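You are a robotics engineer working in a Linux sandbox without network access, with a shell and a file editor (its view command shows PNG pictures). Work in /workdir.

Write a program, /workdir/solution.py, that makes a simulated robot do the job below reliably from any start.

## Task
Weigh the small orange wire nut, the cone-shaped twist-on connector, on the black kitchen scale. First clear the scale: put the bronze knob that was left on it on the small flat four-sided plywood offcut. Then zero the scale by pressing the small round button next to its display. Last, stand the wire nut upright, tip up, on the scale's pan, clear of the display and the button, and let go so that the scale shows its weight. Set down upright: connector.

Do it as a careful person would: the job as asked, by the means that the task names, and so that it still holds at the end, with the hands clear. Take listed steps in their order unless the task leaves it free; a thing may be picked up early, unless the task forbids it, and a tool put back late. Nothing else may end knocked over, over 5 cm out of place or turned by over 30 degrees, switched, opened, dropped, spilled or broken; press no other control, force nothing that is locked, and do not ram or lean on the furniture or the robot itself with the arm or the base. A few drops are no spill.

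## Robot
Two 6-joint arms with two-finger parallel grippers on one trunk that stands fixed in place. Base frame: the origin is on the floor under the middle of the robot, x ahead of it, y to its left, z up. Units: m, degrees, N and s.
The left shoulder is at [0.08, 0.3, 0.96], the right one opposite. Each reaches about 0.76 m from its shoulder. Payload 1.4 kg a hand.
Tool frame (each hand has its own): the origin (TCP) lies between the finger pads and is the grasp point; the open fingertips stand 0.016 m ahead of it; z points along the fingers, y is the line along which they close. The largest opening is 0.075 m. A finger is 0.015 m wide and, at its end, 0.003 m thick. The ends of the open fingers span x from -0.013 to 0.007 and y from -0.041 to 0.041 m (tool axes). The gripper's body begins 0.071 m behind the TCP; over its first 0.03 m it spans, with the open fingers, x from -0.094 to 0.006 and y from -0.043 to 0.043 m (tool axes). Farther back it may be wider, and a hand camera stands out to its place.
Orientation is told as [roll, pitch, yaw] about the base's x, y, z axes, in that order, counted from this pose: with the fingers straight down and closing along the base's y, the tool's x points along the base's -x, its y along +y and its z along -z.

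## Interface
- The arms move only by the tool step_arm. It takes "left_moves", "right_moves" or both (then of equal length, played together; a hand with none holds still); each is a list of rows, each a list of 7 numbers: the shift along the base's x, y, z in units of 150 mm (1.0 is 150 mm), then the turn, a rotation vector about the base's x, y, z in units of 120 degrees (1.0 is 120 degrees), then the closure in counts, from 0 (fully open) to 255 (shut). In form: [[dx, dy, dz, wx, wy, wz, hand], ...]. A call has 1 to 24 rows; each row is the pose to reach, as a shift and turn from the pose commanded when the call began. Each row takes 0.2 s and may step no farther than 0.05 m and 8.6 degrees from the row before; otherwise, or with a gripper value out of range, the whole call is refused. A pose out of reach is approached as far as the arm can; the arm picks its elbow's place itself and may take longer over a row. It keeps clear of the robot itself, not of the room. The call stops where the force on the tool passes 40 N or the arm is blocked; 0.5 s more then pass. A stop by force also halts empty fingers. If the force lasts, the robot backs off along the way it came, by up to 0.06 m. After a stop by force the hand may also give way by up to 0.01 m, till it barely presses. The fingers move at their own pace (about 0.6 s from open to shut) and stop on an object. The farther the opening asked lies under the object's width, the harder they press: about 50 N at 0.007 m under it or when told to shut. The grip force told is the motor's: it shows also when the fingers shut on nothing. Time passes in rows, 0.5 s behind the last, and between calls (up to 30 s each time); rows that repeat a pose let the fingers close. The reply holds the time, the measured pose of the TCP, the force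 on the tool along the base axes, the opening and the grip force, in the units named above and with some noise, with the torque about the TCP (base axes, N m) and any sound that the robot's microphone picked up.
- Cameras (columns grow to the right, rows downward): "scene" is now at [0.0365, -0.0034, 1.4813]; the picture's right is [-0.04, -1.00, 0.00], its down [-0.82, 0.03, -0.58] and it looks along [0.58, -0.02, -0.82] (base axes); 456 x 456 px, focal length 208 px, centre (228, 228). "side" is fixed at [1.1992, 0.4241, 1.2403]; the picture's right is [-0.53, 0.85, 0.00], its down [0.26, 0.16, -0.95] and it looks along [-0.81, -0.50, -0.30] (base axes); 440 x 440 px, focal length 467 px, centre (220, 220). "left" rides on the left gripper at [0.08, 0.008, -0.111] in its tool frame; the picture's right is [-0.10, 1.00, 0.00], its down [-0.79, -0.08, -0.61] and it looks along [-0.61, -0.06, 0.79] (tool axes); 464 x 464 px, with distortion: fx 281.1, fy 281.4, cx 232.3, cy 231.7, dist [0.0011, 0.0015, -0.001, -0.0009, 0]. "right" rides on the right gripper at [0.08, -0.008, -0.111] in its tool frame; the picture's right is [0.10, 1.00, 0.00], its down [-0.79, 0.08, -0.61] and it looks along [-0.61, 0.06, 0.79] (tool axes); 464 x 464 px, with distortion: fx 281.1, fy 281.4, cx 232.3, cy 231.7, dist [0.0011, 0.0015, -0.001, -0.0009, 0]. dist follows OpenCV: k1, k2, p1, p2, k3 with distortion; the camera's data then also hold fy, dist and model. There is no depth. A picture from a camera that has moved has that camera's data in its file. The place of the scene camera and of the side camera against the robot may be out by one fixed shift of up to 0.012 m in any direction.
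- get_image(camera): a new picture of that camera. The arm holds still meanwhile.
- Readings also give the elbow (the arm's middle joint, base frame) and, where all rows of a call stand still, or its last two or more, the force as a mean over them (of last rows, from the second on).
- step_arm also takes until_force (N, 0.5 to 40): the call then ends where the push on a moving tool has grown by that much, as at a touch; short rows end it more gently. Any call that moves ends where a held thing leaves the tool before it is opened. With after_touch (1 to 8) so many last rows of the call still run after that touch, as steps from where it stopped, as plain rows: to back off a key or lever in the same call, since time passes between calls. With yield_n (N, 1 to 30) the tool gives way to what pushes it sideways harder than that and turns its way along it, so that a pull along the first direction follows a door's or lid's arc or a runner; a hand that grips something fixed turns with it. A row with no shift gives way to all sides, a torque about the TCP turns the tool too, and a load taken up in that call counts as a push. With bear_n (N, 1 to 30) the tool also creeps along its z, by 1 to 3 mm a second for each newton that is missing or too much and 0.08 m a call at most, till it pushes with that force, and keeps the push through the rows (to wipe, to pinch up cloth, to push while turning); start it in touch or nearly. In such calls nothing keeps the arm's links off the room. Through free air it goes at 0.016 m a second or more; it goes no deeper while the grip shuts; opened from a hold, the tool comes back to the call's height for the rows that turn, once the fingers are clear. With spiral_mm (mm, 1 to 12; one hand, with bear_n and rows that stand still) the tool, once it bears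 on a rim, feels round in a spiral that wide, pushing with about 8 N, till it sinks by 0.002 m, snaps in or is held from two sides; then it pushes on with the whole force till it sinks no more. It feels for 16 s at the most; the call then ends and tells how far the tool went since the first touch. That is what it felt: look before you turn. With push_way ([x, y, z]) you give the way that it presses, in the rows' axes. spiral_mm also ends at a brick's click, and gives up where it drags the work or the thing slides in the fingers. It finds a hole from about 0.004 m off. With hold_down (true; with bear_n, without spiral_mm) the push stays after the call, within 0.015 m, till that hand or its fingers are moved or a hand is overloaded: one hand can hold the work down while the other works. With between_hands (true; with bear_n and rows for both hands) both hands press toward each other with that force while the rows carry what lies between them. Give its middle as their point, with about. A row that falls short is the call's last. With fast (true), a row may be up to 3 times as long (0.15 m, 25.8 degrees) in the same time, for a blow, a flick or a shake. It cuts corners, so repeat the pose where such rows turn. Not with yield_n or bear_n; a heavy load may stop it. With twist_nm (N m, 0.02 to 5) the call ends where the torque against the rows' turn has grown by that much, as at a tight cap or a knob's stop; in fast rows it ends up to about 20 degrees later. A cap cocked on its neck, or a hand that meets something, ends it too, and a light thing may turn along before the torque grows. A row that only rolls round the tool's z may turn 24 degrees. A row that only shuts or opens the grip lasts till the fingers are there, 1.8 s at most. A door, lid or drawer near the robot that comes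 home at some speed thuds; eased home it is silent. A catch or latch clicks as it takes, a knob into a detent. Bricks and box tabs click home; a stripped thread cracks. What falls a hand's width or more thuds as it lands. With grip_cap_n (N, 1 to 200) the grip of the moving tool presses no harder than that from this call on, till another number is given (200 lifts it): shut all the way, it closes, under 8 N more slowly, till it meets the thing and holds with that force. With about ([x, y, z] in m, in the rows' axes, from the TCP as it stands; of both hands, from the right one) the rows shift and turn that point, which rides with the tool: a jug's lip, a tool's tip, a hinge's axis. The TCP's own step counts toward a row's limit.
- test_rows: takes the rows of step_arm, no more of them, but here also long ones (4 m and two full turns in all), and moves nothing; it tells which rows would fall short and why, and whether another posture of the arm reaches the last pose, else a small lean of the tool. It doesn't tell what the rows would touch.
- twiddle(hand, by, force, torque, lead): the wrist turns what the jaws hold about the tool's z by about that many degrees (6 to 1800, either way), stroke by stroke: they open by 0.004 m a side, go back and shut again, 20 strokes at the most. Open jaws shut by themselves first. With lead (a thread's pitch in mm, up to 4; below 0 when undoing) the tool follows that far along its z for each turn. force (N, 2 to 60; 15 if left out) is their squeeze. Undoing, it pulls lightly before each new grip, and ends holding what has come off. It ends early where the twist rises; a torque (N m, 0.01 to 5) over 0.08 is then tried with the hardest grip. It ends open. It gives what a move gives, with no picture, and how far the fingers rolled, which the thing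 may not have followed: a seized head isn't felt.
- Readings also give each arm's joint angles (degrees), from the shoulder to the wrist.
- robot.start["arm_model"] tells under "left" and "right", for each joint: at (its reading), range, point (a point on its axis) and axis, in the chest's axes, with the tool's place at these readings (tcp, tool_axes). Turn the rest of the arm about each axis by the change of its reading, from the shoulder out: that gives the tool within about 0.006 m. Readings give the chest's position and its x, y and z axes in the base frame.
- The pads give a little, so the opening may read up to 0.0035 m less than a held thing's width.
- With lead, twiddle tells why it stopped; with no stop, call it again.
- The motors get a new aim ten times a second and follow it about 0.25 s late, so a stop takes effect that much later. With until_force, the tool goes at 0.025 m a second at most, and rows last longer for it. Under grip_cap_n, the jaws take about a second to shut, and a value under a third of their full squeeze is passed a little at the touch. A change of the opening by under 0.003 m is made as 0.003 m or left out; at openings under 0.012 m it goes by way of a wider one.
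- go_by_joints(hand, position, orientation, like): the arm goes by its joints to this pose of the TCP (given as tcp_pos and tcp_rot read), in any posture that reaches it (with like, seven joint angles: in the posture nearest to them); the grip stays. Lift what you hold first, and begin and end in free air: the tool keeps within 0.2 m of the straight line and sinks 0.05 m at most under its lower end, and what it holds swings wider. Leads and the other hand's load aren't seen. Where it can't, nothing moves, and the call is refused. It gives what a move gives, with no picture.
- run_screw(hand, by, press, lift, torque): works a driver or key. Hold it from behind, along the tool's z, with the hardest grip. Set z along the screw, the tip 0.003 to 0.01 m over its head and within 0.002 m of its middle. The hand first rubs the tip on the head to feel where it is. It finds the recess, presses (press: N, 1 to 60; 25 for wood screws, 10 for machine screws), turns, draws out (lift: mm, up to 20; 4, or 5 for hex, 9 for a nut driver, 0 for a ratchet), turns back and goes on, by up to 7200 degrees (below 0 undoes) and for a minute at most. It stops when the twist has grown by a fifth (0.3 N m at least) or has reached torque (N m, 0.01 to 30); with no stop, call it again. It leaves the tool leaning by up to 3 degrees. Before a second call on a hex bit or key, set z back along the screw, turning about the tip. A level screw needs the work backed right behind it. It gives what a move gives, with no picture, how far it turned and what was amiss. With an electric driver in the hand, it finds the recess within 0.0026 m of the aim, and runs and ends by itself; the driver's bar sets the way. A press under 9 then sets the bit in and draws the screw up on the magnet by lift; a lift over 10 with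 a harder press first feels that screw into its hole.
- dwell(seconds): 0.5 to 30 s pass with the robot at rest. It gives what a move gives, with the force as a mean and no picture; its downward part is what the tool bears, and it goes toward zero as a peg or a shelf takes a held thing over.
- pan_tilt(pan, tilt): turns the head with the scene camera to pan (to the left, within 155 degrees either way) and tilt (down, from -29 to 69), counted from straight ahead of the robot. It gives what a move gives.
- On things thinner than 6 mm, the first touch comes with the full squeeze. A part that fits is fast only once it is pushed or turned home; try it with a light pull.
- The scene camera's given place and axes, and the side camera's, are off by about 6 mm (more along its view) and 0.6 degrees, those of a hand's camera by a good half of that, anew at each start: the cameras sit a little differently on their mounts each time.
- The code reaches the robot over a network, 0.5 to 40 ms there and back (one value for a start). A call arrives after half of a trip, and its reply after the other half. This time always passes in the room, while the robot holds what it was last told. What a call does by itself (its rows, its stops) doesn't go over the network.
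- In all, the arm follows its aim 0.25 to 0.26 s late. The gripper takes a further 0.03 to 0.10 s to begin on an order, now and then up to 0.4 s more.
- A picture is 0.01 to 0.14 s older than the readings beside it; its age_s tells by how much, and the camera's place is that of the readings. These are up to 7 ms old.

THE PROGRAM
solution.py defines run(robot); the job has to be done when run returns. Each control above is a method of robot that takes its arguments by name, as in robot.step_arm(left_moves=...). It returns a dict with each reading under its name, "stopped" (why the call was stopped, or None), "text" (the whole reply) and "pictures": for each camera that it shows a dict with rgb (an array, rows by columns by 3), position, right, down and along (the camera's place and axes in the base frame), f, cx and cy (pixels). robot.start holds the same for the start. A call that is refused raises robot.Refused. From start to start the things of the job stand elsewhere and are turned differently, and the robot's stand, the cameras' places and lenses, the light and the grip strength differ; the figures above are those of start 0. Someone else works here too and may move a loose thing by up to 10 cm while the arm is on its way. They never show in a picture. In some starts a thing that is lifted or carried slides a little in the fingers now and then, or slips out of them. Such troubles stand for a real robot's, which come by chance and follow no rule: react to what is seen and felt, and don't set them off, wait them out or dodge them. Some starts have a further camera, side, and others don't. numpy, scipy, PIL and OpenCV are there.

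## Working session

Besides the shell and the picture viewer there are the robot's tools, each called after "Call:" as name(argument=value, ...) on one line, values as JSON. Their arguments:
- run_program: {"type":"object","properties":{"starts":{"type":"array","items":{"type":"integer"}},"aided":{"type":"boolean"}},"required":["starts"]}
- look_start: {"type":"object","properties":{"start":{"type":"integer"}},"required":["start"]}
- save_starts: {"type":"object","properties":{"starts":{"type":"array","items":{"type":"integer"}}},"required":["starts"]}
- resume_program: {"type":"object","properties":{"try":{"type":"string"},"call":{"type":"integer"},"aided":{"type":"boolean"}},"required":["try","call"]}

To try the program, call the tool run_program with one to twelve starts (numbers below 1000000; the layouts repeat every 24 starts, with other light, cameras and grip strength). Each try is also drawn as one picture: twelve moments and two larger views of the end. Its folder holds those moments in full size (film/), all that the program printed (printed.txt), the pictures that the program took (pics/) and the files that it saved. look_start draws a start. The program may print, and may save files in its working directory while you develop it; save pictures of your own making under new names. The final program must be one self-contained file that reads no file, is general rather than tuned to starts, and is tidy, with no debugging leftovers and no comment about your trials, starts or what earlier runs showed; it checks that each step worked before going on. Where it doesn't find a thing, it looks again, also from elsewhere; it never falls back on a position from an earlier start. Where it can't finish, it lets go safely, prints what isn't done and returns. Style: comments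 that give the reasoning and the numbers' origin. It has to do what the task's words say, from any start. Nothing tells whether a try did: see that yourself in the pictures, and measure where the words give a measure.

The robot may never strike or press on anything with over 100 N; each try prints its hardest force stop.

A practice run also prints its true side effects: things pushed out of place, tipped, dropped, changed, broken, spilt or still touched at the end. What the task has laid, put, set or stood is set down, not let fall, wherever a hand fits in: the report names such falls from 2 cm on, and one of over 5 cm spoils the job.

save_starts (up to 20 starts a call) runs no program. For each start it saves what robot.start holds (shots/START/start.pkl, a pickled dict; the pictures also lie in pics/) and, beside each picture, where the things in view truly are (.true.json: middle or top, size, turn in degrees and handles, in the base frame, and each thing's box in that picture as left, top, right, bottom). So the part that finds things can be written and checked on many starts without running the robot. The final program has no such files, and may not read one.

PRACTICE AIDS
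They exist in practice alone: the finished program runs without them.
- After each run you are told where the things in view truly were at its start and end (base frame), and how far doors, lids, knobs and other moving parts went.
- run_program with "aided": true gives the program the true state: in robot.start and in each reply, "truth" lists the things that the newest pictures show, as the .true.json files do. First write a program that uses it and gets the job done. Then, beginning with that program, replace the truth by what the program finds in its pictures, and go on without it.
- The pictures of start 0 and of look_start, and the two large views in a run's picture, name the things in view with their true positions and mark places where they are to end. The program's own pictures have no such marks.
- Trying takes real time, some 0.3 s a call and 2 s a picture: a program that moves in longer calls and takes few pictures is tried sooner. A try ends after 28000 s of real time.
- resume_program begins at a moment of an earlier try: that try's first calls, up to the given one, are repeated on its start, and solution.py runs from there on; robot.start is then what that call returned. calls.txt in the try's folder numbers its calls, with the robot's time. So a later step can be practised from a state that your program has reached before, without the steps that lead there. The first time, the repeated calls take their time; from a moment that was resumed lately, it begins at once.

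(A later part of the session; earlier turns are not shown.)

View /workdir/v/sides.png

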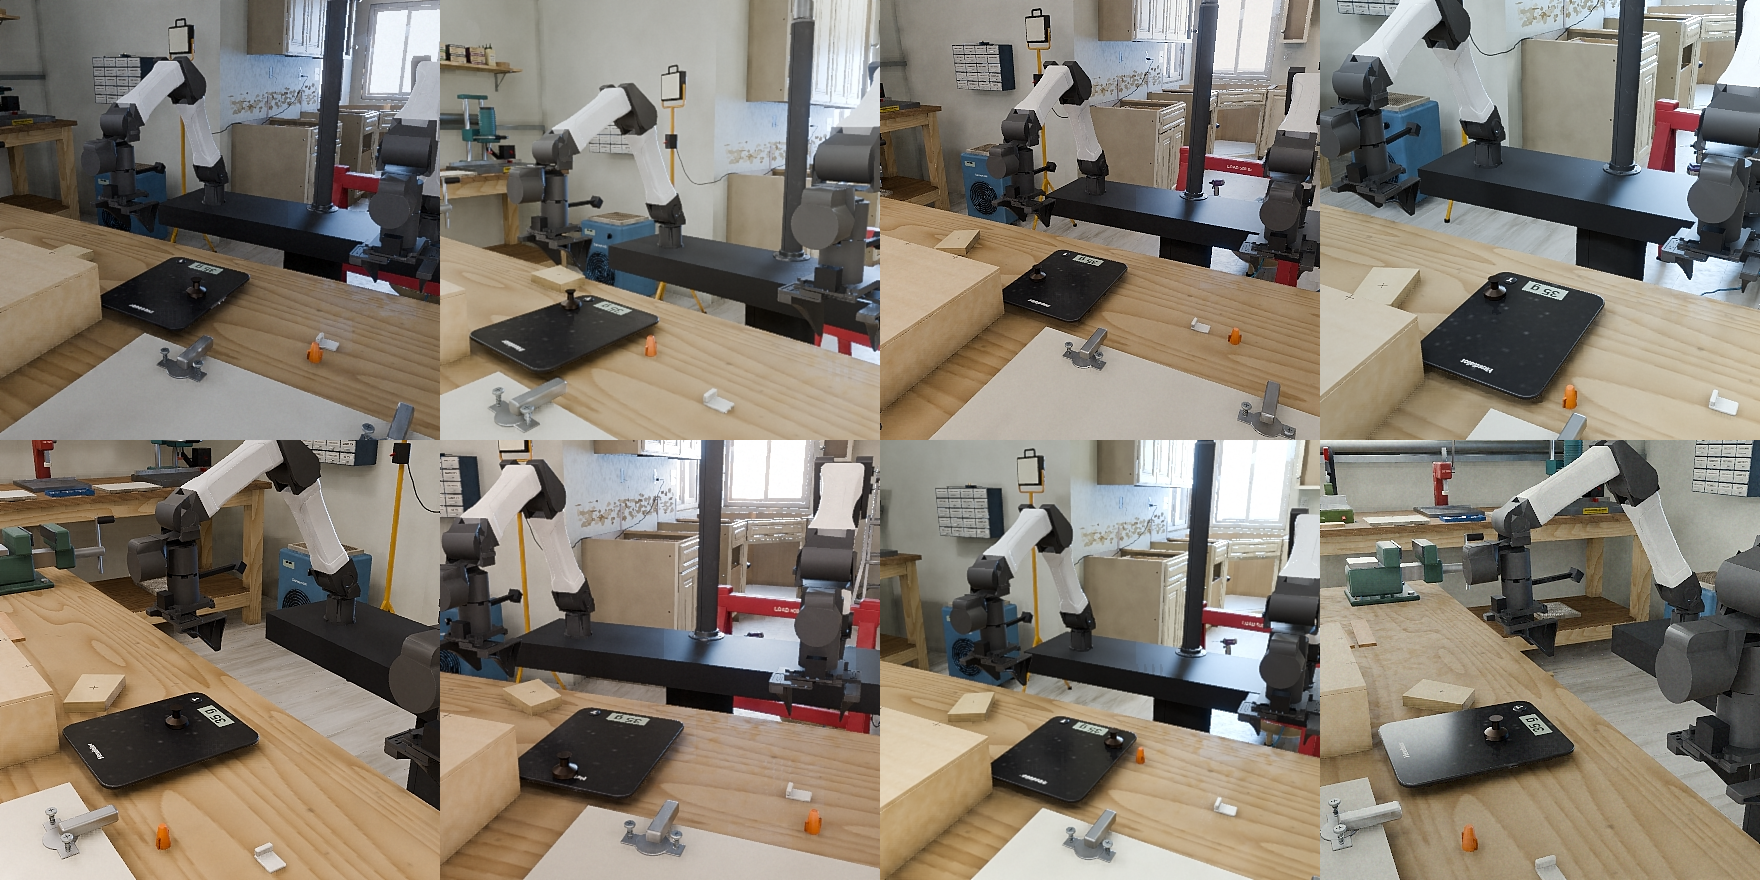

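View /workdir/v/z.png

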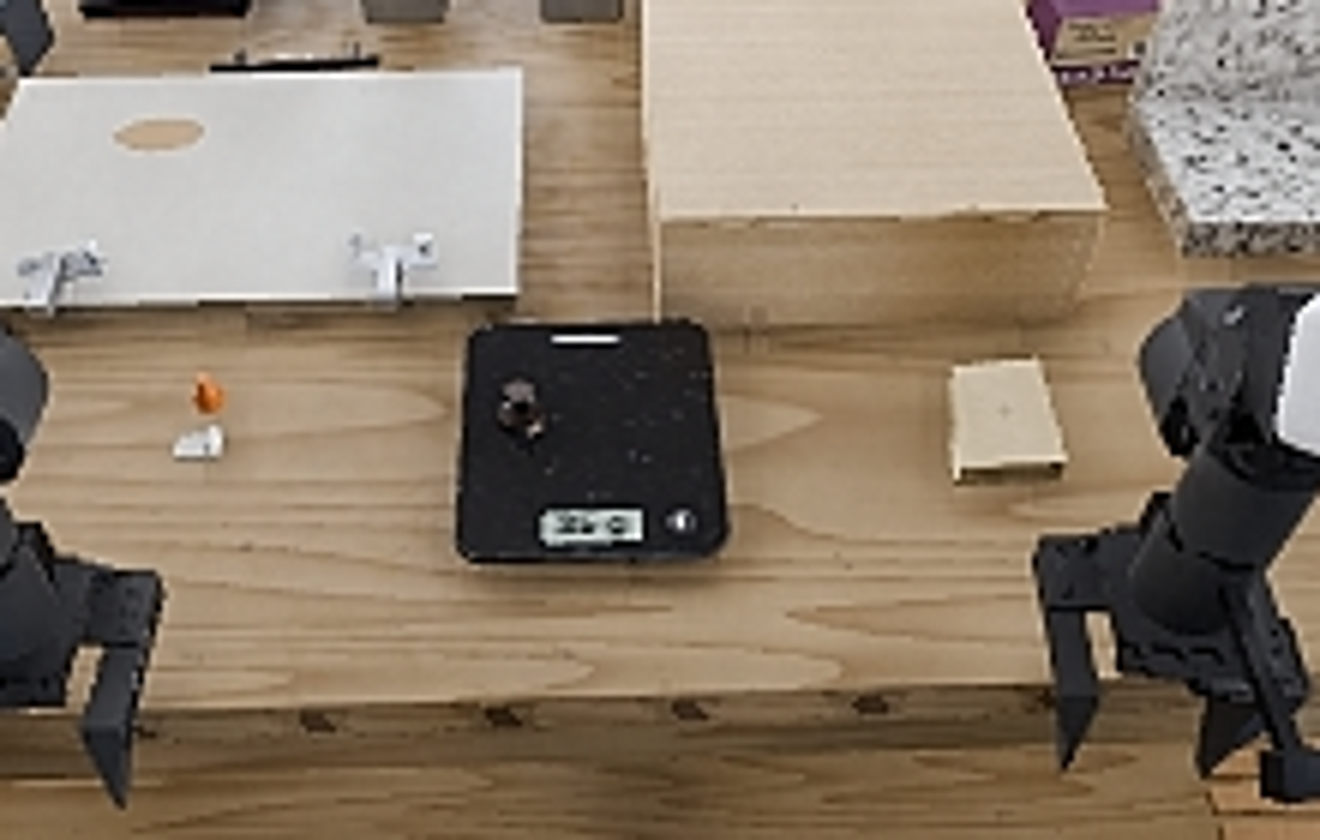

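```bash
cd /workdir; cat > kin.py <<'E'
import numpy as np, pickle
from scipy.spatial.transform import Rotation as Rot
R0=np.diag([-1.,1,-1])
def rv(v): return Rot.from_rotvec(v).as_matrix()
class Kin:
    def __init__(s,m,chest=np.array([0,0,.96])):
        idx=[i for i in range(7) if np.linalg.norm(m['axis'][i])>.5]
        s.idx=idx
        s.at=np.array(m['at'])[idx]; s.rng=np.array(m['range'])[idx]
        s.pt=np.array(m['point'])[idx]+chest
        s.ax=np.array(m['axis'])[idx]; s.ax/=np.linalg.norm(s.ax,axis=1)[:,None]
        s.tcp=np.array(m['tcp'])+chest; s.R=Rot.from_matrix(np.array(m['tool_axes']).T).as_matrix()
    def fk(s,q):
        R=np.eye(3);t=np.zeros(3);P=[];A=[]
        for i in range(6):
            P.append(R@s.pt[i]+t);A.append(R@s.ax[i])
            r=rv(s.ax[i]*np.radians(q[i]-s.at[i]))
            t=t+R@(s.pt[i]-r@s.pt[i]);R=R@r
        return R@s.tcp+t,R@s.R,np.array(P),np.array(A)
    def ik(s,p,R,q0=None):
        q=np.array(s.at if q0 is None else q0,float)
        for it in range(100):
            pp,RR,P,A=s.fk(q)
            e=np.r_[p-pp,.2*Rot.from_matrix(R@RR.T).as_rotvec()]
            if np.linalg.norm(e)<1e-4:break
            J=np.r_[np.cross(A,pp-P).T,.2*A.T]
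            dq=np.degrees(J.T@np.linalg.solve(J@J.T+1e-4*np.eye(6),e))
            dq*=min(1,15/np.abs(dq).max())
            q=np.clip(q+dq,s.rng[:,0],s.rng[:,1]); q[2]=max(q[2],14)
        return q,np.linalg.norm(e)
def tool(pitch,yaw,roll=0):
    return Rot.from_euler('z',yaw,degrees=True).as_matrix()@Rot.from_euler('y',-pitch,degrees=True).as_matrix()@R0@Rot.from_euler('z',roll,degrees=True).as_matrix()
if __name__=='__main__':
    s=pickle.load(open('shots/0/start.pkl','rb'))
    k=Kin(s['arm_model']['left'])
    for roll in (0,30,60,90,115):
      for pitch in (0,20,30,40,45,50,55,60,65,70,80,90):
        best=None;q=None
        for x in np.arange(.45,.9,.005):
            R=tool(pitch,0,roll)
            qq,e=k.ik(np.array([x,.3+.044*R[1,0],.9]),R,q)
            if e<5e-4:best=x;q=qq
            elif best: break
        print(roll,pitch,best and round(best-.08,3),None if q is None else q.round(),'cam h %.3f'%(R@[.08,.008,-.111])[2])
E
python3 kin.py; python3 -c "
from PIL import Image
a=Image.open('shots/7/pics/000_side.png').crop((120,20,320,240)).resize((800,880),Image.BICUBIC)
b=Image.open('shots/4/pics/000_side.png').crop((100,20,300,240)).resize((800,880),Image.BICUBIC)
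W=Image.new('RGB',(1600,880));W.paste(a,(0,0));W.paste(b,(800,0));W.save('v/z.png')"
```

```text
0 0 0.43 [-0. 59. 35. 86. 90. -0.] cam h 0.111
0 20 0.52 [-0. 62. 28. 69. 90. -0.] cam h 0.077
0 30 0.565 [-0. 63. 29. 58. 90. -0.] cam h 0.056
0 40 0.61 [-0. 66. 28. 46. 90. -0.] cam h 0.034
0 45 0.635 [-0. 72. 19. 44. 90. -0.] cam h 0.022
0 50 0.655 [-0. 72. 21. 37. 90.  0.] cam h 0.010
0 55 0.675 [-0. 76. 17. 32. 90.  0.] cam h -0.002
0 60 0.69 [-0. 73. 26. 21. 90.  0.] cam h -0.014
0 65 0.705 [-0. 74. 28. 13. 90.  0.] cam h -0.026
0 70 0.72 [-0. 77. 26.  7. 90.  0.] cam h -0.037
0 80 0.74 [-0. 80. 29. -9. 90.  0.] cam h -0.060
0 90 0.755 [ -0.  88.  22. -20.  90.   0.] cam h -0.080
30 0 0.435 [ -0.  58.  36.  86.  90. -30.] cam h 0.111
30 20 0.53 [ -0.  67.  20.  73.  90. -30.] cam h 0.082
30 30 0.575 [ -0.  68.  19.  62.  90. -30.] cam h 0.063
30 40 0.62 [ -0.  73.  14.  53.  90. -30.] cam h 0.043
30 45 0.64 [ -0.  71.  20.  43.  90. -30.] cam h 0.032
30 50 0.66 [ -0.  73.  20.  37.  90. -30.] cam h 0.021
30 55 0.675 [ -0.  70.  29.  26.  90. -30.] cam h 0.010
30 60 0.695 [ -0.  75.  23.  22.  90. -30.] cam h -0.001
30 65 0.71 [ -0.  76.  25.  14.  90. -30.] cam h -0.012
30 70 0.725 [ -0.  80.  20.   9.  90. -30.] cam h -0.023
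30 80 0.745 [ -0.  84.  21.  -5.  90. -30.] cam h -0.045
30 90 0.755 [ -0.  89.  21. -20.  90. -30.] cam h -0.065
60 0 0.455 [ -0.  61.  32.  88.  90. -60.] cam h 0.111
60 20 0.545 [ -0.  65.  25.  70.  90. -60.] cam h 0.093
60 30 0.59 [ -0.  67.  24.  59.  90. -60.] cam h 0.080
60 40 0.635 [ -0.  73.  16.  51.  90. -60.] cam h 0.064
60 45 0.655 [ -0.  74.  17.  44.  90. -60.] cam h 0.055
60 50 0.67 [ -0.  71.  28.  32.  90. -60.] cam h 0.046
60 55 0.69 [ -0.  75.  22.  28.  90. -60.] cam h 0.037
60 60 0.705 [ -0.  76.  25.  20.  90. -60.] cam h 0.027
60 65 0.72 [ -0.  80.  21.  14.  90. -60.] cam h 0.017
60 70 0.73 [ -0.  79.  26.   5.  90. -60.] cam h 0.007
60 80 0.745 [ -0.  83.  28. -11.  90. -60.] cam h -0.013
60 90 0.755 [ -0.  93.  17. -20.  90. -60.] cam h -0.033
90 0 0.475 [ -0.  59.  34.  87.  90. -90.] cam h 0.111
90 20 0.57 [ -0.  68.  21.  71.  90. -90.] cam h 0.107
90 30 0.615 [ -0.  73.  14.  63.  90. -90.] cam h 0.100
90 40 0.655 [ -0.  73.  19.  47.  90. -90.] cam h 0.090
90 45 0.67 [ -0.  70.  28.  36.  90. -90.] cam h 0.084
90 50 0.69 [ -0.  75.  23.  32.  90. -90.] cam h 0.077
90 55 0.705 [ -0.  76.  24.  24.  90. -90.] cam h 0.070
90 60 0.72 [ -0.  80.  20.  19.  90. -90.] cam h 0.062
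90 65 0.73 [ -0.  80.  25.  10.  90. -90.] cam h 0.054
90 70 0.74 [ -0.  83.  23.   4.  90. -90.] cam h 0.045
90 80 0.75 [ -0.  86.  25. -12.  90. -90.] cam h 0.027
90 90 0.75 [ -0.  91.  26. -27.  90. -90.] cam h 0.008
115 0 0.495 [   0.   60.   32.   87.   90. -115.] cam h 0.111
115 20 0.59 [   0.   69.   20.   71.   90. -115.] cam h 0.118
115 30 0.63 [   0.   68.   27.   55.   90. -115.] cam h 0.117
115 40 0.67 [  -0.   72.   25.   43.   90. -115.] cam h 0.111
115 45 0.69 [  -0.   78.   17.   40.   90. -115.] cam h 0.108
115 50 0.705 [  -0.   77.   21.   31.   90. -115.] cam h 0.103
115 55 0.72 [  -0.   83.   14.   28.   90. -115.] cam h 0.097
115 60 0.73 [  -0.   80.   23.   16.   90. -115.] cam h 0.091
115 65 0.74 [  -0.   83.   22.   10.   90. -115.] cam h 0.084
115 70 0.745 [  -0.   83.   27.    0.   90. -115.] cam h 0.077
115 80 0.75 [   0.   86.   29.  -16.   90. -115.] cam h 0.060
115 90 0.75 [  -0.   96.   19.  -25.   90. -115.] cam h 0.041
```

View /workdir/v/z.png

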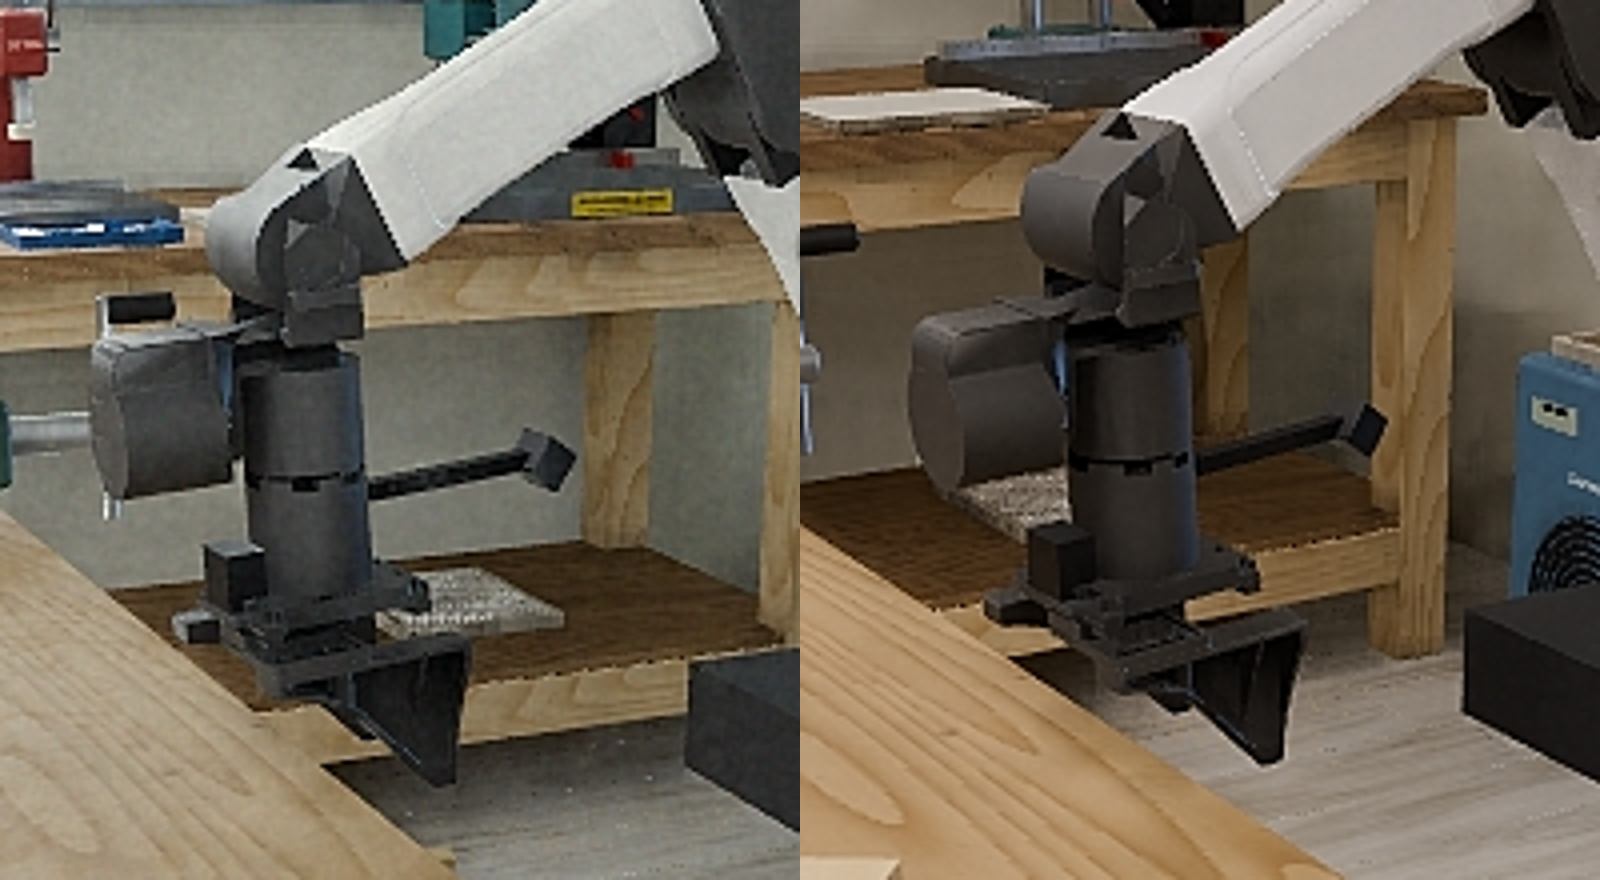

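```bash
cd /workdir; cat > explib.py <<'E'
import numpy as np, pickle
from scipy.spatial.transform import Rotation as Rot
R0=np.diag([-1.,1,-1])
def tool(pitch,yaw,roll=0):
    return Rot.from_euler('z',yaw,degrees=True).as_matrix()@Rot.from_euler('y',-pitch,degrees=True).as_matrix()@R0@Rot.from_euler('z',roll,degrees=True).as_matrix()
def rd(r,h): return np.array(r[h+'_tcp_pos']),Rot.from_euler('xyz',r[h+'_tcp_rot'],degrees=True).as_matrix()@R0
class X:
    def __init__(s,robot):
        s.r=robot;s.last=robot.start;s.log=[]
        s.cmd={h:rd(robot.start,h) for h in('left','right')};s.g={'left':0,'right':0}
    def show(s,h,tag=''):
        r=s.last;p,R=rd(r,h);cp,cR=s.cmd[h]
        print(tag,h,'t',r['t'],'pos',p,'err mm',((p-cp)*1000).round(1),'deg',np.degrees(Rot.from_matrix(R@cR.T).as_rotvec()).round(1),'F',r[h+'_contact_force'],'T',r[h+'_torque'],'gap',r[h+'_finger_gap'],r[h+'_finger_force'],'q',r[h+'_joint angles'],'stop',r['stopped'])
    def go(s,h,p,R=None,g=None,step=.03,hold=1,tag='',**kw):
        cp,cR=s.cmd[h]
        if R is None:R=cR
        if g is not None:s.g[h]=g
        p=np.array(p,float);d=p-cp;w=np.degrees(Rot.from_matrix(R@cR.T).as_rotvec())
        n=int(max(1,np.ceil(np.linalg.norm(d)/step),np.ceil(np.linalg.norm(w)/7)))
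        rows=[[*(d*min(1,i/n)/.15),*(w*min(1,i/n)/120),s.g[h]] for i in range(1,n+1+hold)]
        s.last=s.r.step_arm(**{h+'_moves':rows},**kw);s.cmd[h]=(p,R)
        s.show(h,tag)
        if s.last['stopped']: print(s.last['text'].split('\n')[0:3]); s.cmd[h]=rd(s.last,h)
        return s.last
    def pic(s,c,tag=''):
        r=s.r.get_image(camera=c);s.last=r;s.log.append((tag,c,r));return r
    def save(s): pickle.dump(s.log,open('log.pkl','wb'))
def radial(h,p): return np.degrees(np.arctan2(p[1]-(.3 if h=='left' else -.3),p[0]-.06))
E
cat explib.py > solution.py; cat >> solution.py <<'E'
def run(robot):
    x=X(robot)
    print(robot.start.get('truth'))
    for h,sg in(('left',1),('right',-1)):
        x.go(h,[.39,.3*sg,1.05],tool(10,0))
    print(x.last['text']); print(list(x.last), list(x.last['pictures']))
    x.pic('scene')
    for p,pt in (([.5,-.12,1.08],25),([.58,-.05,1.03],35),([.6,0,1.0],45),([.58,-.27,1.02],35)):
        x.go('right',p,tool(pt,radial('right',p)));x.pic('right')
    x.go('right',[.45,-.35,1.05],tool(20,0))
    for p,pt in (([.5,.2,1.08],25),([.62,.26,1.02],40),([.66,.26,.95],48),([.68,.258,.93],48)):
        x.go('left',p,tool(pt,radial('left',p)));x.pic('left')
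    x.pic('side')
    x.go('left',[.68,.3,1.02])
    x.go('left',[.72,.42,1.02],tool(80,10))
    x.pic('left');x.pic('side')
    x.go('left',[.72,.42,.98])
    for z in np.arange(.97,.90,-.01):
        r=x.go('left',[.72,.42,z],until_force=15,hold=2)
        if r['stopped']:break
    x.pic('left');x.pic('side');x.pic('scene')
    x.go('left',[.72,.42,1.02])
    x.save()
E
```

```text
(no output)
```

Call:
run_program(starts=[0], aided=true)

```text
start 0: the program ran to its end; ended at 35 s after 37 calls; force stops 0; side effects: none; picture: runs/003_start0/film.png
truly, at the start (base frame, m): bronze cabinet knob middle [0.658, 0.044, 0.911], turned 164.0 degrees; plywood offcut middle [0.658, -0.272, 0.889], turned 1.0 degrees; kitchen scale tare button middle [0.564, -0.055, 0.899], slid to -0.0 (shut 0.0, open 0.002); wire connector middle [0.701, 0.257, 0.892], turned 124.0 degrees; kitchen scale pan top [0.668, 0.0, 0.898], turned -90.0 degrees; shelf support clip middle [0.66, 0.26, 0.886], turned 90.0 degrees; kitchen scale middle [0.65, 0.0, 0.889], turned -90.0 degrees; cedar shim middle [0.71, -0.58, 0.883], turned 88.0 degrees; third hinge screw middle [0.83, 0.356, 0.912], slid to 0.0 (shut 0.0, open 0.014); cedar shim middle [0.76, -0.58, 0.883], turned 93.0 degrees
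truly, at the end (base frame, m): bronze cabinet knob middle [0.658, 0.044, 0.911], turned 164.0 degrees; plywood offcut middle [0.658, -0.272, 0.889], turned 1.0 degrees; kitchen scale tare button middle [0.564, -0.055, 0.899], slid to -0.0 (shut 0.0, open 0.002); wire connector middle [0.701, 0.257, 0.892], turned 124.0 degrees; kitchen scale pan top [0.668, 0.0, 0.898], turned -90.0 degrees; fourth hinge screw middle [0.83, 0.404, 0.898], slid to 0.014 (shut 0.0, open 0.014); third hinge screw middle [0.83, 0.356, 0.912], slid to 0.0 (shut 0.0, open 0.014); shelf support clip middle [0.66, 0.26, 0.886], turned 90.0 degrees; marking awl middle [0.824, 0.61, 0.894], turned 94.0 degrees; first dowel middle [0.93, 0.58, 0.932], slid to 0.0 (shut 0.0, open 0.016); door being fitted middle [0.93, 0.26, 0.897], turned 90.0 degrees; second hinge screw middle [0.83, 0.164, 0.912], slid to 0.0 (shut 0.0, open 0.014); second dowel middle [0.93, 0.66, 0.932], slid to 0.0 (shut 0.0, open 0.016); first hinge screw middle [0.83, 0.116, 0.912], slid to 0.0 (shut 0.0, open 0.014); dowelled rail middle [0.93, 0.66, 0.899], turned 90.0 degrees; cedar shim middle [0.71, -0.58, 0.883], turned 88.0 degrees
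truly, parts that move: kitchen scale tare button slides from 0 (shut) to 2 (open) mm: -0 at the start, -0 to -0 on the way, -0 at the end; third hinge screw slides from 0 (shut) to 14 (open) mm: 0 at the start, 0 to 0 on the way, 0 at the end; first hinge screw slides from 0 (shut) to 14 (open) mm: 0 at the start, 0 to 0 on the way, 0 at the end; second hinge screw slides from 0 (shut) to 14 (open) mm: 0 at the start, 0 to 0 on the way, 0 at the end; fourth hinge screw slides from 0 (shut) to 14 (open) mm: 14 at the start, 14 to 14 on the way, 14 at the end; first dowel slides from 0 (shut) to 16 (open) mm: 0 at the start, 0 to 0 on the way, 0 at the end; second dowel slides from 0 (shut) to 16 (open) mm: 0 at the start, 0 to 0 on the way, 0 at the end
[-0.7 -1.2  0.3] deg [-0.   0.3 -0.2] F [2.0, -0.3, 1.5] T [0.03, 0.04, 0.01] gap 0.075 0.1 q [3.9, 43.2, 0.0, 62.4, 26.8, 89.9, 0.0] stop None
 left t 19.6 pos [0.678  0.2568 0.9346] err mm [-2.  -1.2  4.6] deg [-0.  -0.4 -0.1] F [-8.6, 0.4, -1.2] T [0.0, 0.0, 0.01] gap 0.075 0.1 q [4.0, 48.2, 0.0, 57.6, 25.8, 90.0, 0.0] stop None
 left t 21.2 pos [0.6803 0.2987 1.034 ] err mm [ 0.3 -1.3 14. ] deg [ 0.  -2.3  0.1] F [-8.7, -0.2, -1.0] T [-0.01, -0.13, 0.06] gap 0.075 0.1 q [-0.5, 56.2, 0.0, 20.6, 53.1, 86.9, -2.8] stop None
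 left t 22.9 pos [0.7238 0.4172 1.008 ] err mm [  3.8  -2.8 -12. ] deg [-0.2  1.5 -0.5] F [12.7, 1.3, 1.3] T [0.0, 0.13, -0.03] gap 0.075 0.0 q [-10.1, 43.3, 0.0, 72.7, -14.5, 89.5, -0.2] stop None
 left t 24.1 pos [0.7216 0.4177 0.9935] err mm [ 1.6 -2.3 13.5] deg [ 0.3 -1.  -0.4] F [1.0, -1.1, 1.8] T [0.01, 0.04, 0.01] gap 0.075 0.1 q [-10.2, 43.4, 0.0, 78.3, -22.7, 89.4, -0.2] stop None
 left t 25.4 pos [0.7209 0.4179 0.9796] err mm [ 0.9 -2.1  9.6] deg [ 0.2 -0.5 -0.3] F [0.6, -0.1, 1.7] T [-0.01, 0.08, -0.03] gap 0.075 0.0 q [-10.2, 44.3, 0.0, 79.3, -24.1, 89.4, -0.2] stop None
 left t 26.7 pos [0.7209 0.4175 0.9693] err mm [ 0.9 -2.5  9.3] deg [ 0.2 -0.4 -0.4] F [0.4, -0.8, 2.1] T [0.0, 0.08, 0.0] gap 0.075 0.1 q [-10.2, 45.2, 0.0, 80.3, -25.9, 89.4, -0.2] stop None
 left t 28.1 pos [0.7216 0.4175 0.9676] err mm [ 1.6 -2.5 17.6] deg [ 0.4 -1.3 -0.3] F [-0.1, 0.5, 4.4] T [-0.12, 0.8, -0.01] gap 0.075 0.1 q [-10.2, 45.6, 0.0, 80.9, -27.7, 89.5, -0.2] stop None
 left t 29.4 pos [0.7229 0.4179 0.9696] err mm [ 2.9 -2.1 29.6] deg [ 0.5 -2.2 -0.4] F [-2.7, -0.4, 6.1] T [-0.16, 1.08, 0.0] gap 0.075 0.0 q [-10.2, 45.7, 0.0, 81.2, -29.2, 89.4, -0.2] stop None
 left t 30.7 pos [0.7242 0.4184 0.9715] err mm [ 4.2 -1.6 41.5] deg [ 0.7 -3.3 -0.3] F [-5.7, -1.2, 9.2] T [-0.25, 1.6, 0.04] gap 0.075 0.1 q [-10.2, 45.9, 0.0, 81.4, -30.7, 89.5, -0.2] stop None
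 left t 32.0 pos [0.7259 0.4187 0.9741] err mm [ 5.9 -1.3 54.1] deg [ 1.  -4.7 -0.3] F [-4.4, -1.7, 11.7] T [-0.28, 1.89, 0.03] gap 0.075 0.2 q [-10.2, 46.2, 0.0, 81.6, -32.6, 89.5, -0.2] stop None
 left t 33.4 pos [0.7271 0.4189 0.9762] err mm [ 7.1 -1.1 66.2] deg [ 1.2 -5.9 -0.3] F [-6.5, -0.9, 13.8] T [-0.34, 2.46, 0.02] gap 0.075 0.1 q [-10.2, 46.6, 0.0, 81.7, -34.2, 89.5, -0.2] stop None
 left t 35.0 pos [0.7211 0.4183 1.0069] err mm [  1.1  -1.7 -13.1] deg [-0.1  1.  -0.4] F [-5.0, -1.2, -3.2] T [0.04, -0.11, -0.01] gap 0.075 0.0 q [-10.3, 42.6, 0.0, 74.5, -16.1, 89.4, -0.2] stop None
```

```bash
cd /workdir; ls runs/003_start0 runs/003_start0/*/; cat runs/003_start0/printed.txt | cut -c1-260 | head -50; cat runs/003_start0/calls.txt | head -10; cat > mont.py <<'E'
import sys
from PIL import Image, ImageDraw
def mont(files,out,cols=4,size=464,label=True):
    rows=(len(files)+cols-1)//cols
    W=Image.new('RGB',(cols*size,rows*size))
    for i,f in enumerate(files):
        im=Image.open(f).convert('RGB').resize((size,size),Image.BICUBIC)
        if ('_left' in f or '_right' in f) : im=im.rotate(180)
        if label: ImageDraw.Draw(im).text((3,3),f.replace('runs/','').replace('pics/',''),fill=(255,255,0))
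        W.paste(im,((i%cols)*size,(i//cols)*size))
    W.save(out)
if __name__=='__main__':
    mont(sys.argv[3:],'v/m.png',int(sys.argv[1]),int(sys.argv[2]))
E
python3 mont.py 4 464 $(ls runs/003_start0/pics/*.png | tail -n +5)
```

```text
runs/003_start0:
calls.txt
film
film.png
log.pkl
pics
printed.txt
solution.py

runs/003_start0/film/:
00_0s.png
01_4s.png
02_4s.png
03_9s.png
04_16s.png
05_21s.png
06_21s.png
07_27s.png
08_32s.png
09_33s.png
10_33s.png
11_35s.png

runs/003_start0/pics/:
000_left.json
000_left.png
000_right.json
000_right.png
000_scene.json
000_scene.png
000_side.json
000_side.png
003_scene.json
003_scene.png
005_right.json
005_right.png
007_right.json
007_right.png
010_right.json
010_right.png
012_right.json
012_right.png
016_left.json
016_left.png
018_left.json
018_left.png
020_left.json
020_left.png
022_left.json
022_left.png
023_side.json
023_side.png
027_left.json
027_left.png
028_side.json
028_side.png
039_left.json
039_left.png
040_side.json
040_side.png
041_scene.json
041_scene.png
[{'name': 'bronze cabinet knob', 'centre': [0.658, 0.044, 0.911], 'size': [0.032, 0.032, 0.027], 'yaw': 164.0, 'tilt': 0, 'foot_top_z': [0.898, 0.925]}, {'name': 'plywood offcut', 'centre': [0.658, -0.272, 0.889], 'size': [0.1, 0.075, 0.018], 'yaw': 1.0, 'tilt
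 left t 2.0 pos [0.391  0.2999 1.0467] err mm [ 1.  -0.1 -3.3] deg [ 0.2  0.5 -0.2] F [7.6, -0.9, 4.3] T [0.01, 0.05, 0.05] gap 0.075 0.1 q [0.1, 16.4, 0.0, 69.4, 84.7, 90.2, 0.0] stop None
 right t 3.9 pos [ 0.3904 -0.3004  1.0453] err mm [ 0.4 -0.4 -4.7] deg [-0.3  0.7  0.2] F [-0.5, 0.3, -2.4] T [-0.07, -0.04, -0.06] gap 0.075 0.1 q [0.1, 16.4, 0.0, 69.8, 84.5, 90.3, -0.2] stop None
t: 3.9
left_tcp_pos: [0.391, 0.2997, 1.0467]
left_tcp_rot: [0.2, -9.5, -0.2]
left_contact_force: [3.5, -0.1, 1.2]
left_torque: [0.02, 0.02, 0.0]
left_finger_gap: 0.075
left_finger_force: 0.0
left_joint angles: [0.2, 16.5, 0.0, 69.4, 84.7, 90.2, 0.0]
left_elbow: [0.155, 0.3, 1.2131]
right_tcp_pos: [0.3904, -0.3004, 1.0453]
right_tcp_rot: [-0.3, -9.3, 0.3]
right_contact_force: [-0.5, 0.3, -2.4]
right_torque: [-0.07, -0.04, -0.06]
right_finger_gap: 0.075
right_finger_force: 0.1
right_joint angles: [0.1, 16.4, 0.0, 69.8, 84.5, 90.3, -0.2]
right_elbow: [0.155, -0.3, 1.2128]
right joints allow a turn about the tool's z of: [120.0, -120.0]
chest position: [0.0, 0.0002, 0.9599]
chest axes: [[1.0, 0.0, 0.0], [0.0, 1.0, 0.0], [0.0, 0.0, 1.0]]
head pan, tilt: [-2.4, 54.8]
['stopped', 'text', 't', 'left_tcp_pos', 'left_tcp_rot', 'left_contact_force', 'left_torque', 'left_finger_gap', 'left_finger_force', 'left_joint angles', 'left_elbow', 'right_tcp_pos', 'right_tcp_rot', 'right_contact_force', 'right_torque', 'right_finger_gap'
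 right t 5.8 pos [ 0.4756 -0.1596  1.0742] err mm [-24.4 -39.6  -5.8] deg [-0.2  2.5 -4.9] F [-0.1, -0.1, 1.2] T [0.02, 0.03, 0.02] gap 0.075 0.1 q [18.5, 36.9, 0.0, 32.7, 87.9, 89.8, 1.2] stop None
 right t 7.4 pos [ 0.5547 -0.09    1.0205] err mm [-25.3 -40.   -9.5] deg [-0.1  3.3 -4.5] F [1.8, 0.6, 0.6] T [-0.07, 0.06, 0.01] gap 0.075 0.1 q [22.8, 53.2, 0.0, 19.6, 75.3, 89.8, 2.1] stop None
 right t 8.9 pos [ 0.577  -0.0376  0.9847] err mm [-23.  -37.6 -15.3] deg [ 0.1  3.9 -4. ] F [-1.7, -2.1, -1.8] T [0.02, -0.07, 0.08] gap 0.075 0.1 q [26.7, 44.5, 0.0, 48.8, 45.1, 89.7, 2.5] stop None
 right t 11.7 pos [ 0.556  -0.3087  1.0111] err mm [-24.  -38.7  -8.9] deg [ 1.1  2.8 -4.6] F [-3.3, 0.6, -1.6] T [-0.03, -0.06, -0.08] gap 0.075 0.1 q [-1.4, 31.7, 0.0, 59.9, 56.2, 88.9, 0.6] stop None
 right t 13.6 pos [ 0.4274 -0.3878  1.0397] err mm [-22.6 -37.8 -10.3] deg [ 0.1  2.9 -5. ] F [0.7, -0.9, -1.7] T [0.04, -0.07, -0.08] gap 0.075 0.0 q [-13.6, 19.5, 0.0, 67.4, 76.2, 87.5, -8.2] stop None
 left t 15.6 pos [0.511  0.1987 1.0843] err mm [11.  -1.3  4.3] deg [-1.  -3.3  0.7] F [-8.7, 3.1, -7.0] T [-0.15, -0.41, -0.01] gap 0.075 0.0 q [12.6, 38.1, 0.0, 29.4, 84.1, 90.0, 0.5] stop None
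 left t 17.3 pos [0.6179 0.2587 1.0273] err mm [-2.1 -1.3  7.3] deg [ 0.1 -0.6 -0.2] F [-1.6, -1.3, 1.0] T [0.01, -0.01, -0.04] gap 0.075 0.0 q [4.3, 42.4, 0.0, 42.0, 54.9, 90.2, -0.1] stop None
 left t 18.6 pos [0.6593 0.2588 0.9503] err mm [-0.7 -1.2  0.3] deg [-0.   0.3 -0.2] F [2.0, -0.3, 1.5] T [0.03, 0.04, 0.01] gap 0.075 0.1 q [3.9, 43.2, 0.0, 62.4, 26.8, 89.9, 0.0] stop None
 left t 19.6 pos [0.678  0.2568 0.9346] err mm [-2.  -1.2  4.6] deg [-0.  -0.4 -0.1] F [-8.6, 0.4, -1.2] T [0.0, 0.0, 0.01] gap 0.075 0.1 q [4.0, 48.2, 0.0, 57.6, 25.8, 90.0, 0.0] stop None
 left t 21.2 pos [0.6803 0.2987 1.034 ] err mm [ 0.3 -1.3 14. ] deg [ 0.  -2.3  0.1] F [-8.7, -0.2, -1.0] T [-0.01, -0.13, 0.06] gap 0.075 0.1 q [-0.5, 56.2, 0.0, 20.6, 53.1, 86.9, -2.8] stop None
 left t 22.9 pos [0.7238 0.4172 1.008 ] err mm [  3.8  -2.8 -12. ] deg [-0.2  1.5 -0.5] F [12.7, 1.3, 1.3] T [0.0, 0.13, -0.03] gap 0.075 0.0 q [-10.1, 43.3, 0.0, 72.7, -14.5, 89.5, -0.2] stop None
 left t 24.1 pos [0.7216 0.4177 0.9935] err mm [ 1.6 -2.3 13.5] deg [ 0.3 -1.  -0.4] F [1.0, -1.1, 1.8] T [0.01, 0.04, 0.01] gap 0.075 0.1 q [-10.2, 43.4, 0.0, 78.3, -22.7, 89.4, -0.2] stop None
 left t 25.4 pos [0.7209 0.4179 0.9796] err mm [ 0.9 -2.1  9.6] deg [ 0.2 -0.5 -0.3] F [0.6, -0.1, 1.7] T [-0.01, 0.08, -0.03] gap 0.075 0.0 q [-10.2, 44.3, 0.0, 79.3, -24.1, 89.4, -0.2] stop None
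 left t 26.7 pos [0.7209 0.4175 0.9693] err mm [ 0.9 -2.5  9.3] deg [ 0.2 -0.4 -0.4] F [0.4, -0.8, 2.1] T [0.0, 0.08, 0.0] gap 0.075 0.1 q [-10.2, 45.2, 0.0, 80.3, -25.9, 89.4, -0.2] stop None
 left t 28.1 pos [0.7216 0.4175 0.9676] err mm [ 1.6 -2.5 17.6] deg [ 0.4 -1.3 -0.3] F [-0.1, 0.5, 4.4] T [-0.12, 0.8, -0.01] gap 0.075 0.1 q [-10.2, 45.6, 0.0, 80.9, -27.7, 89.5, -0.2] stop None
 left t 29.4 pos [0.7229 0.4179 0.9696] err mm [ 2.9 -2.1 29.6] deg [ 0.5 -2.2 -0.4] F [-2.7, -0.4, 6.1] T [-0.16, 1.08, 0.0] gap 0.075 0.0 q [-10.2, 45.7, 0.0, 81.2, -29.2, 89.4, -0.2] stop None
 left t 30.7 pos [0.7242 0.4184 0.9715] err mm [ 4.2 -1.6 41.5] deg [ 0.7 -3.3 -0.3] F [-5.7, -1.2, 9.2] T [-0.25, 1.6, 0.04] gap 0.075 0.1 q [-10.2, 45.9, 0.0, 81.4, -30.7, 89.5, -0.2] stop None
 left t 32.0 pos [0.7259 0.4187 0.9741] err mm [ 5.9 -1.3 54.1] deg [ 1.  -4.7 -0.3] F [-4.4, -1.7, 11.7] T [-0.28, 1.89, 0.03] gap 0.075 0.2 q [-10.2, 46.2, 0.0, 81.6, -32.6, 89.5, -0.2] stop None
 left t 33.4 pos [0.7271 0.4189 0.9762] err mm [ 7.1 -1.1 66.2] deg [ 1.2 -5.9 -0.3] F [-6.5, -0.9, 13.8] T [-0.34, 2.46, 0.02] gap 0.075 0.1 q [-10.2, 46.6, 0.0, 81.7, -34.2, 89.5, -0.2] stop None
 left t 35.0 pos [0.7211 0.4183 1.0069] err mm [  1.1  -1.7 -13.1] deg [-0.1  1.  -0.4] F [-5.0, -1.2, -3.2] T [0.04, -0.11, -0.01] gap 0.075 0.0 q [-10.3, 42.6, 0.0, 74.5, -16.1, 89.4, -0.2] stop None
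1 2.0 s step_arm
2 3.9 s step_arm
3 3.9 s get_image
4 5.8 s step_arm
5 5.8 s get_image
6 7.4 s step_arm
7 7.4 s get_image
8 8.9 s step_arm
9 8.9 s get_image
10 11.7 s step_arm
```

View /workdir/v/m.png

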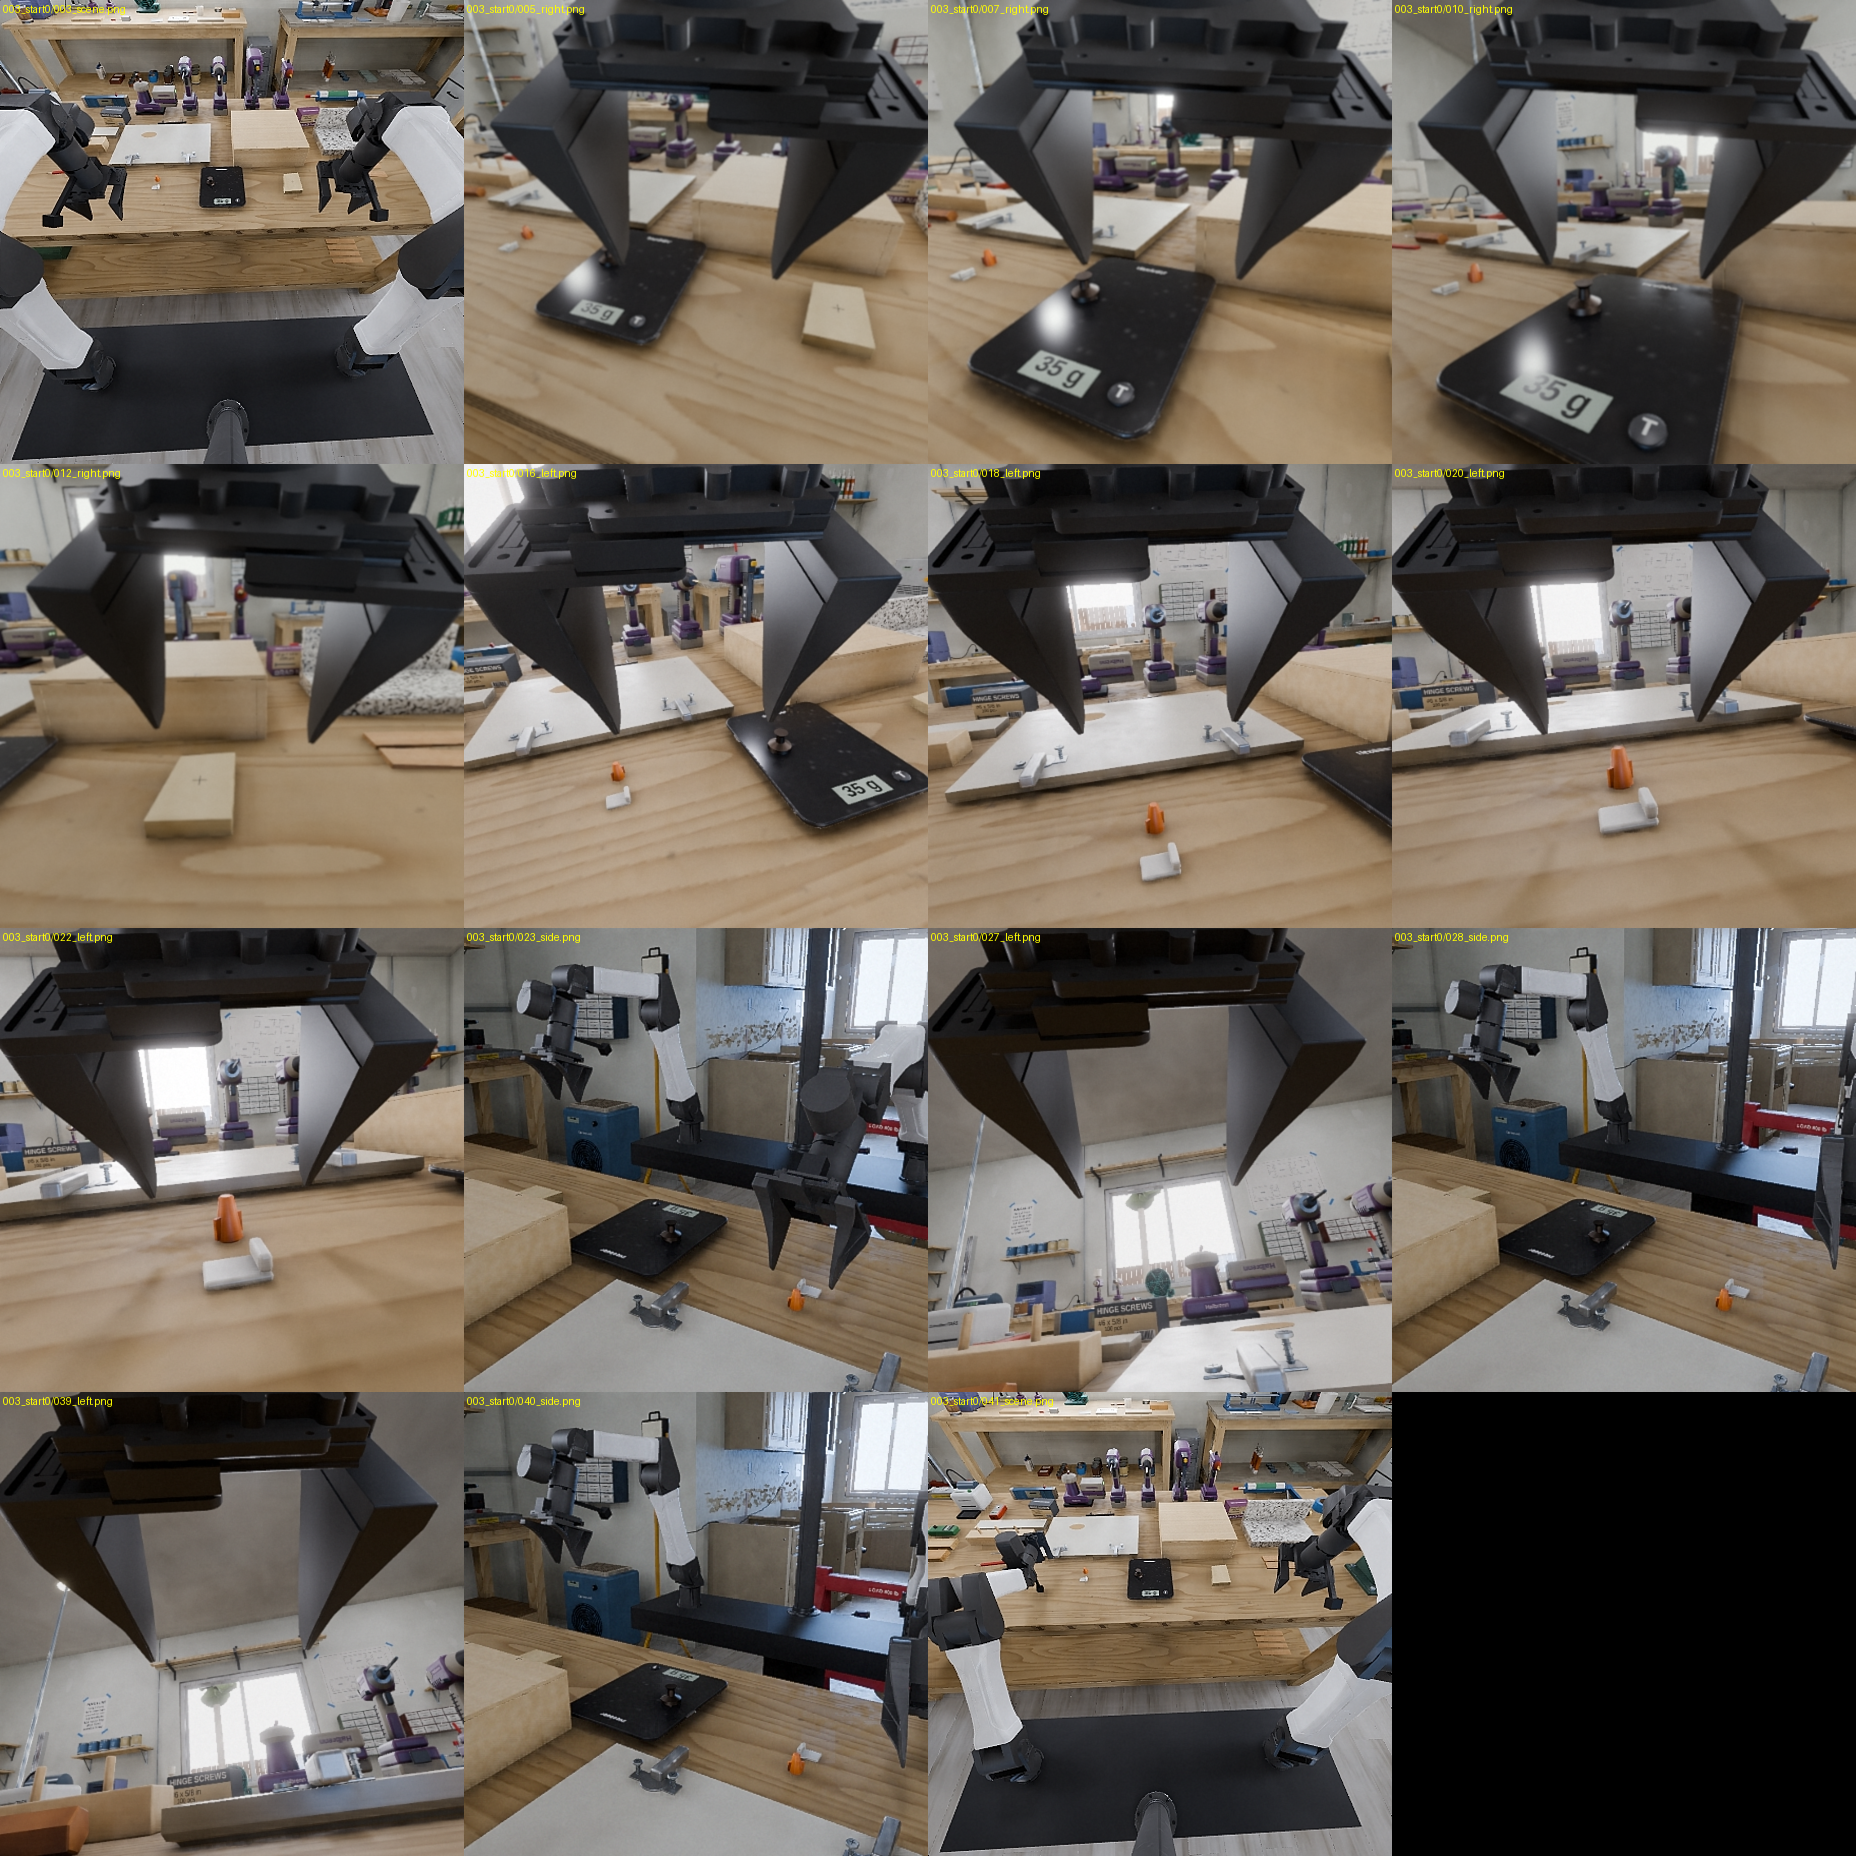

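```bash
cd /workdir; python3 -c "
from PIL import Image
P='runs/003_start0/pics/'
def c(f,box,s): 
    im=Image.open(P+f).rotate(180).crop(box); return im.resize((im.width*s,im.height*s),Image.BICUBIC)
W=Image.new('RGB',(1500,1100))
W.paste(c('010_right.png',(30,250,370,464),3),(0,0))
W.paste(c('010_right.png',(165,270,220,325),8),(1040,0))
W.paste(c('022_left.png',(195,255,265,325),6),(0,660))
W.paste(c('016_left.png',(290,255,345,310),8),(440,660))
W.paste(c('022_left.png',(120,230,350,290),3),(880,660))
W.save('v/z.png')"
```

```text
(no output)
```

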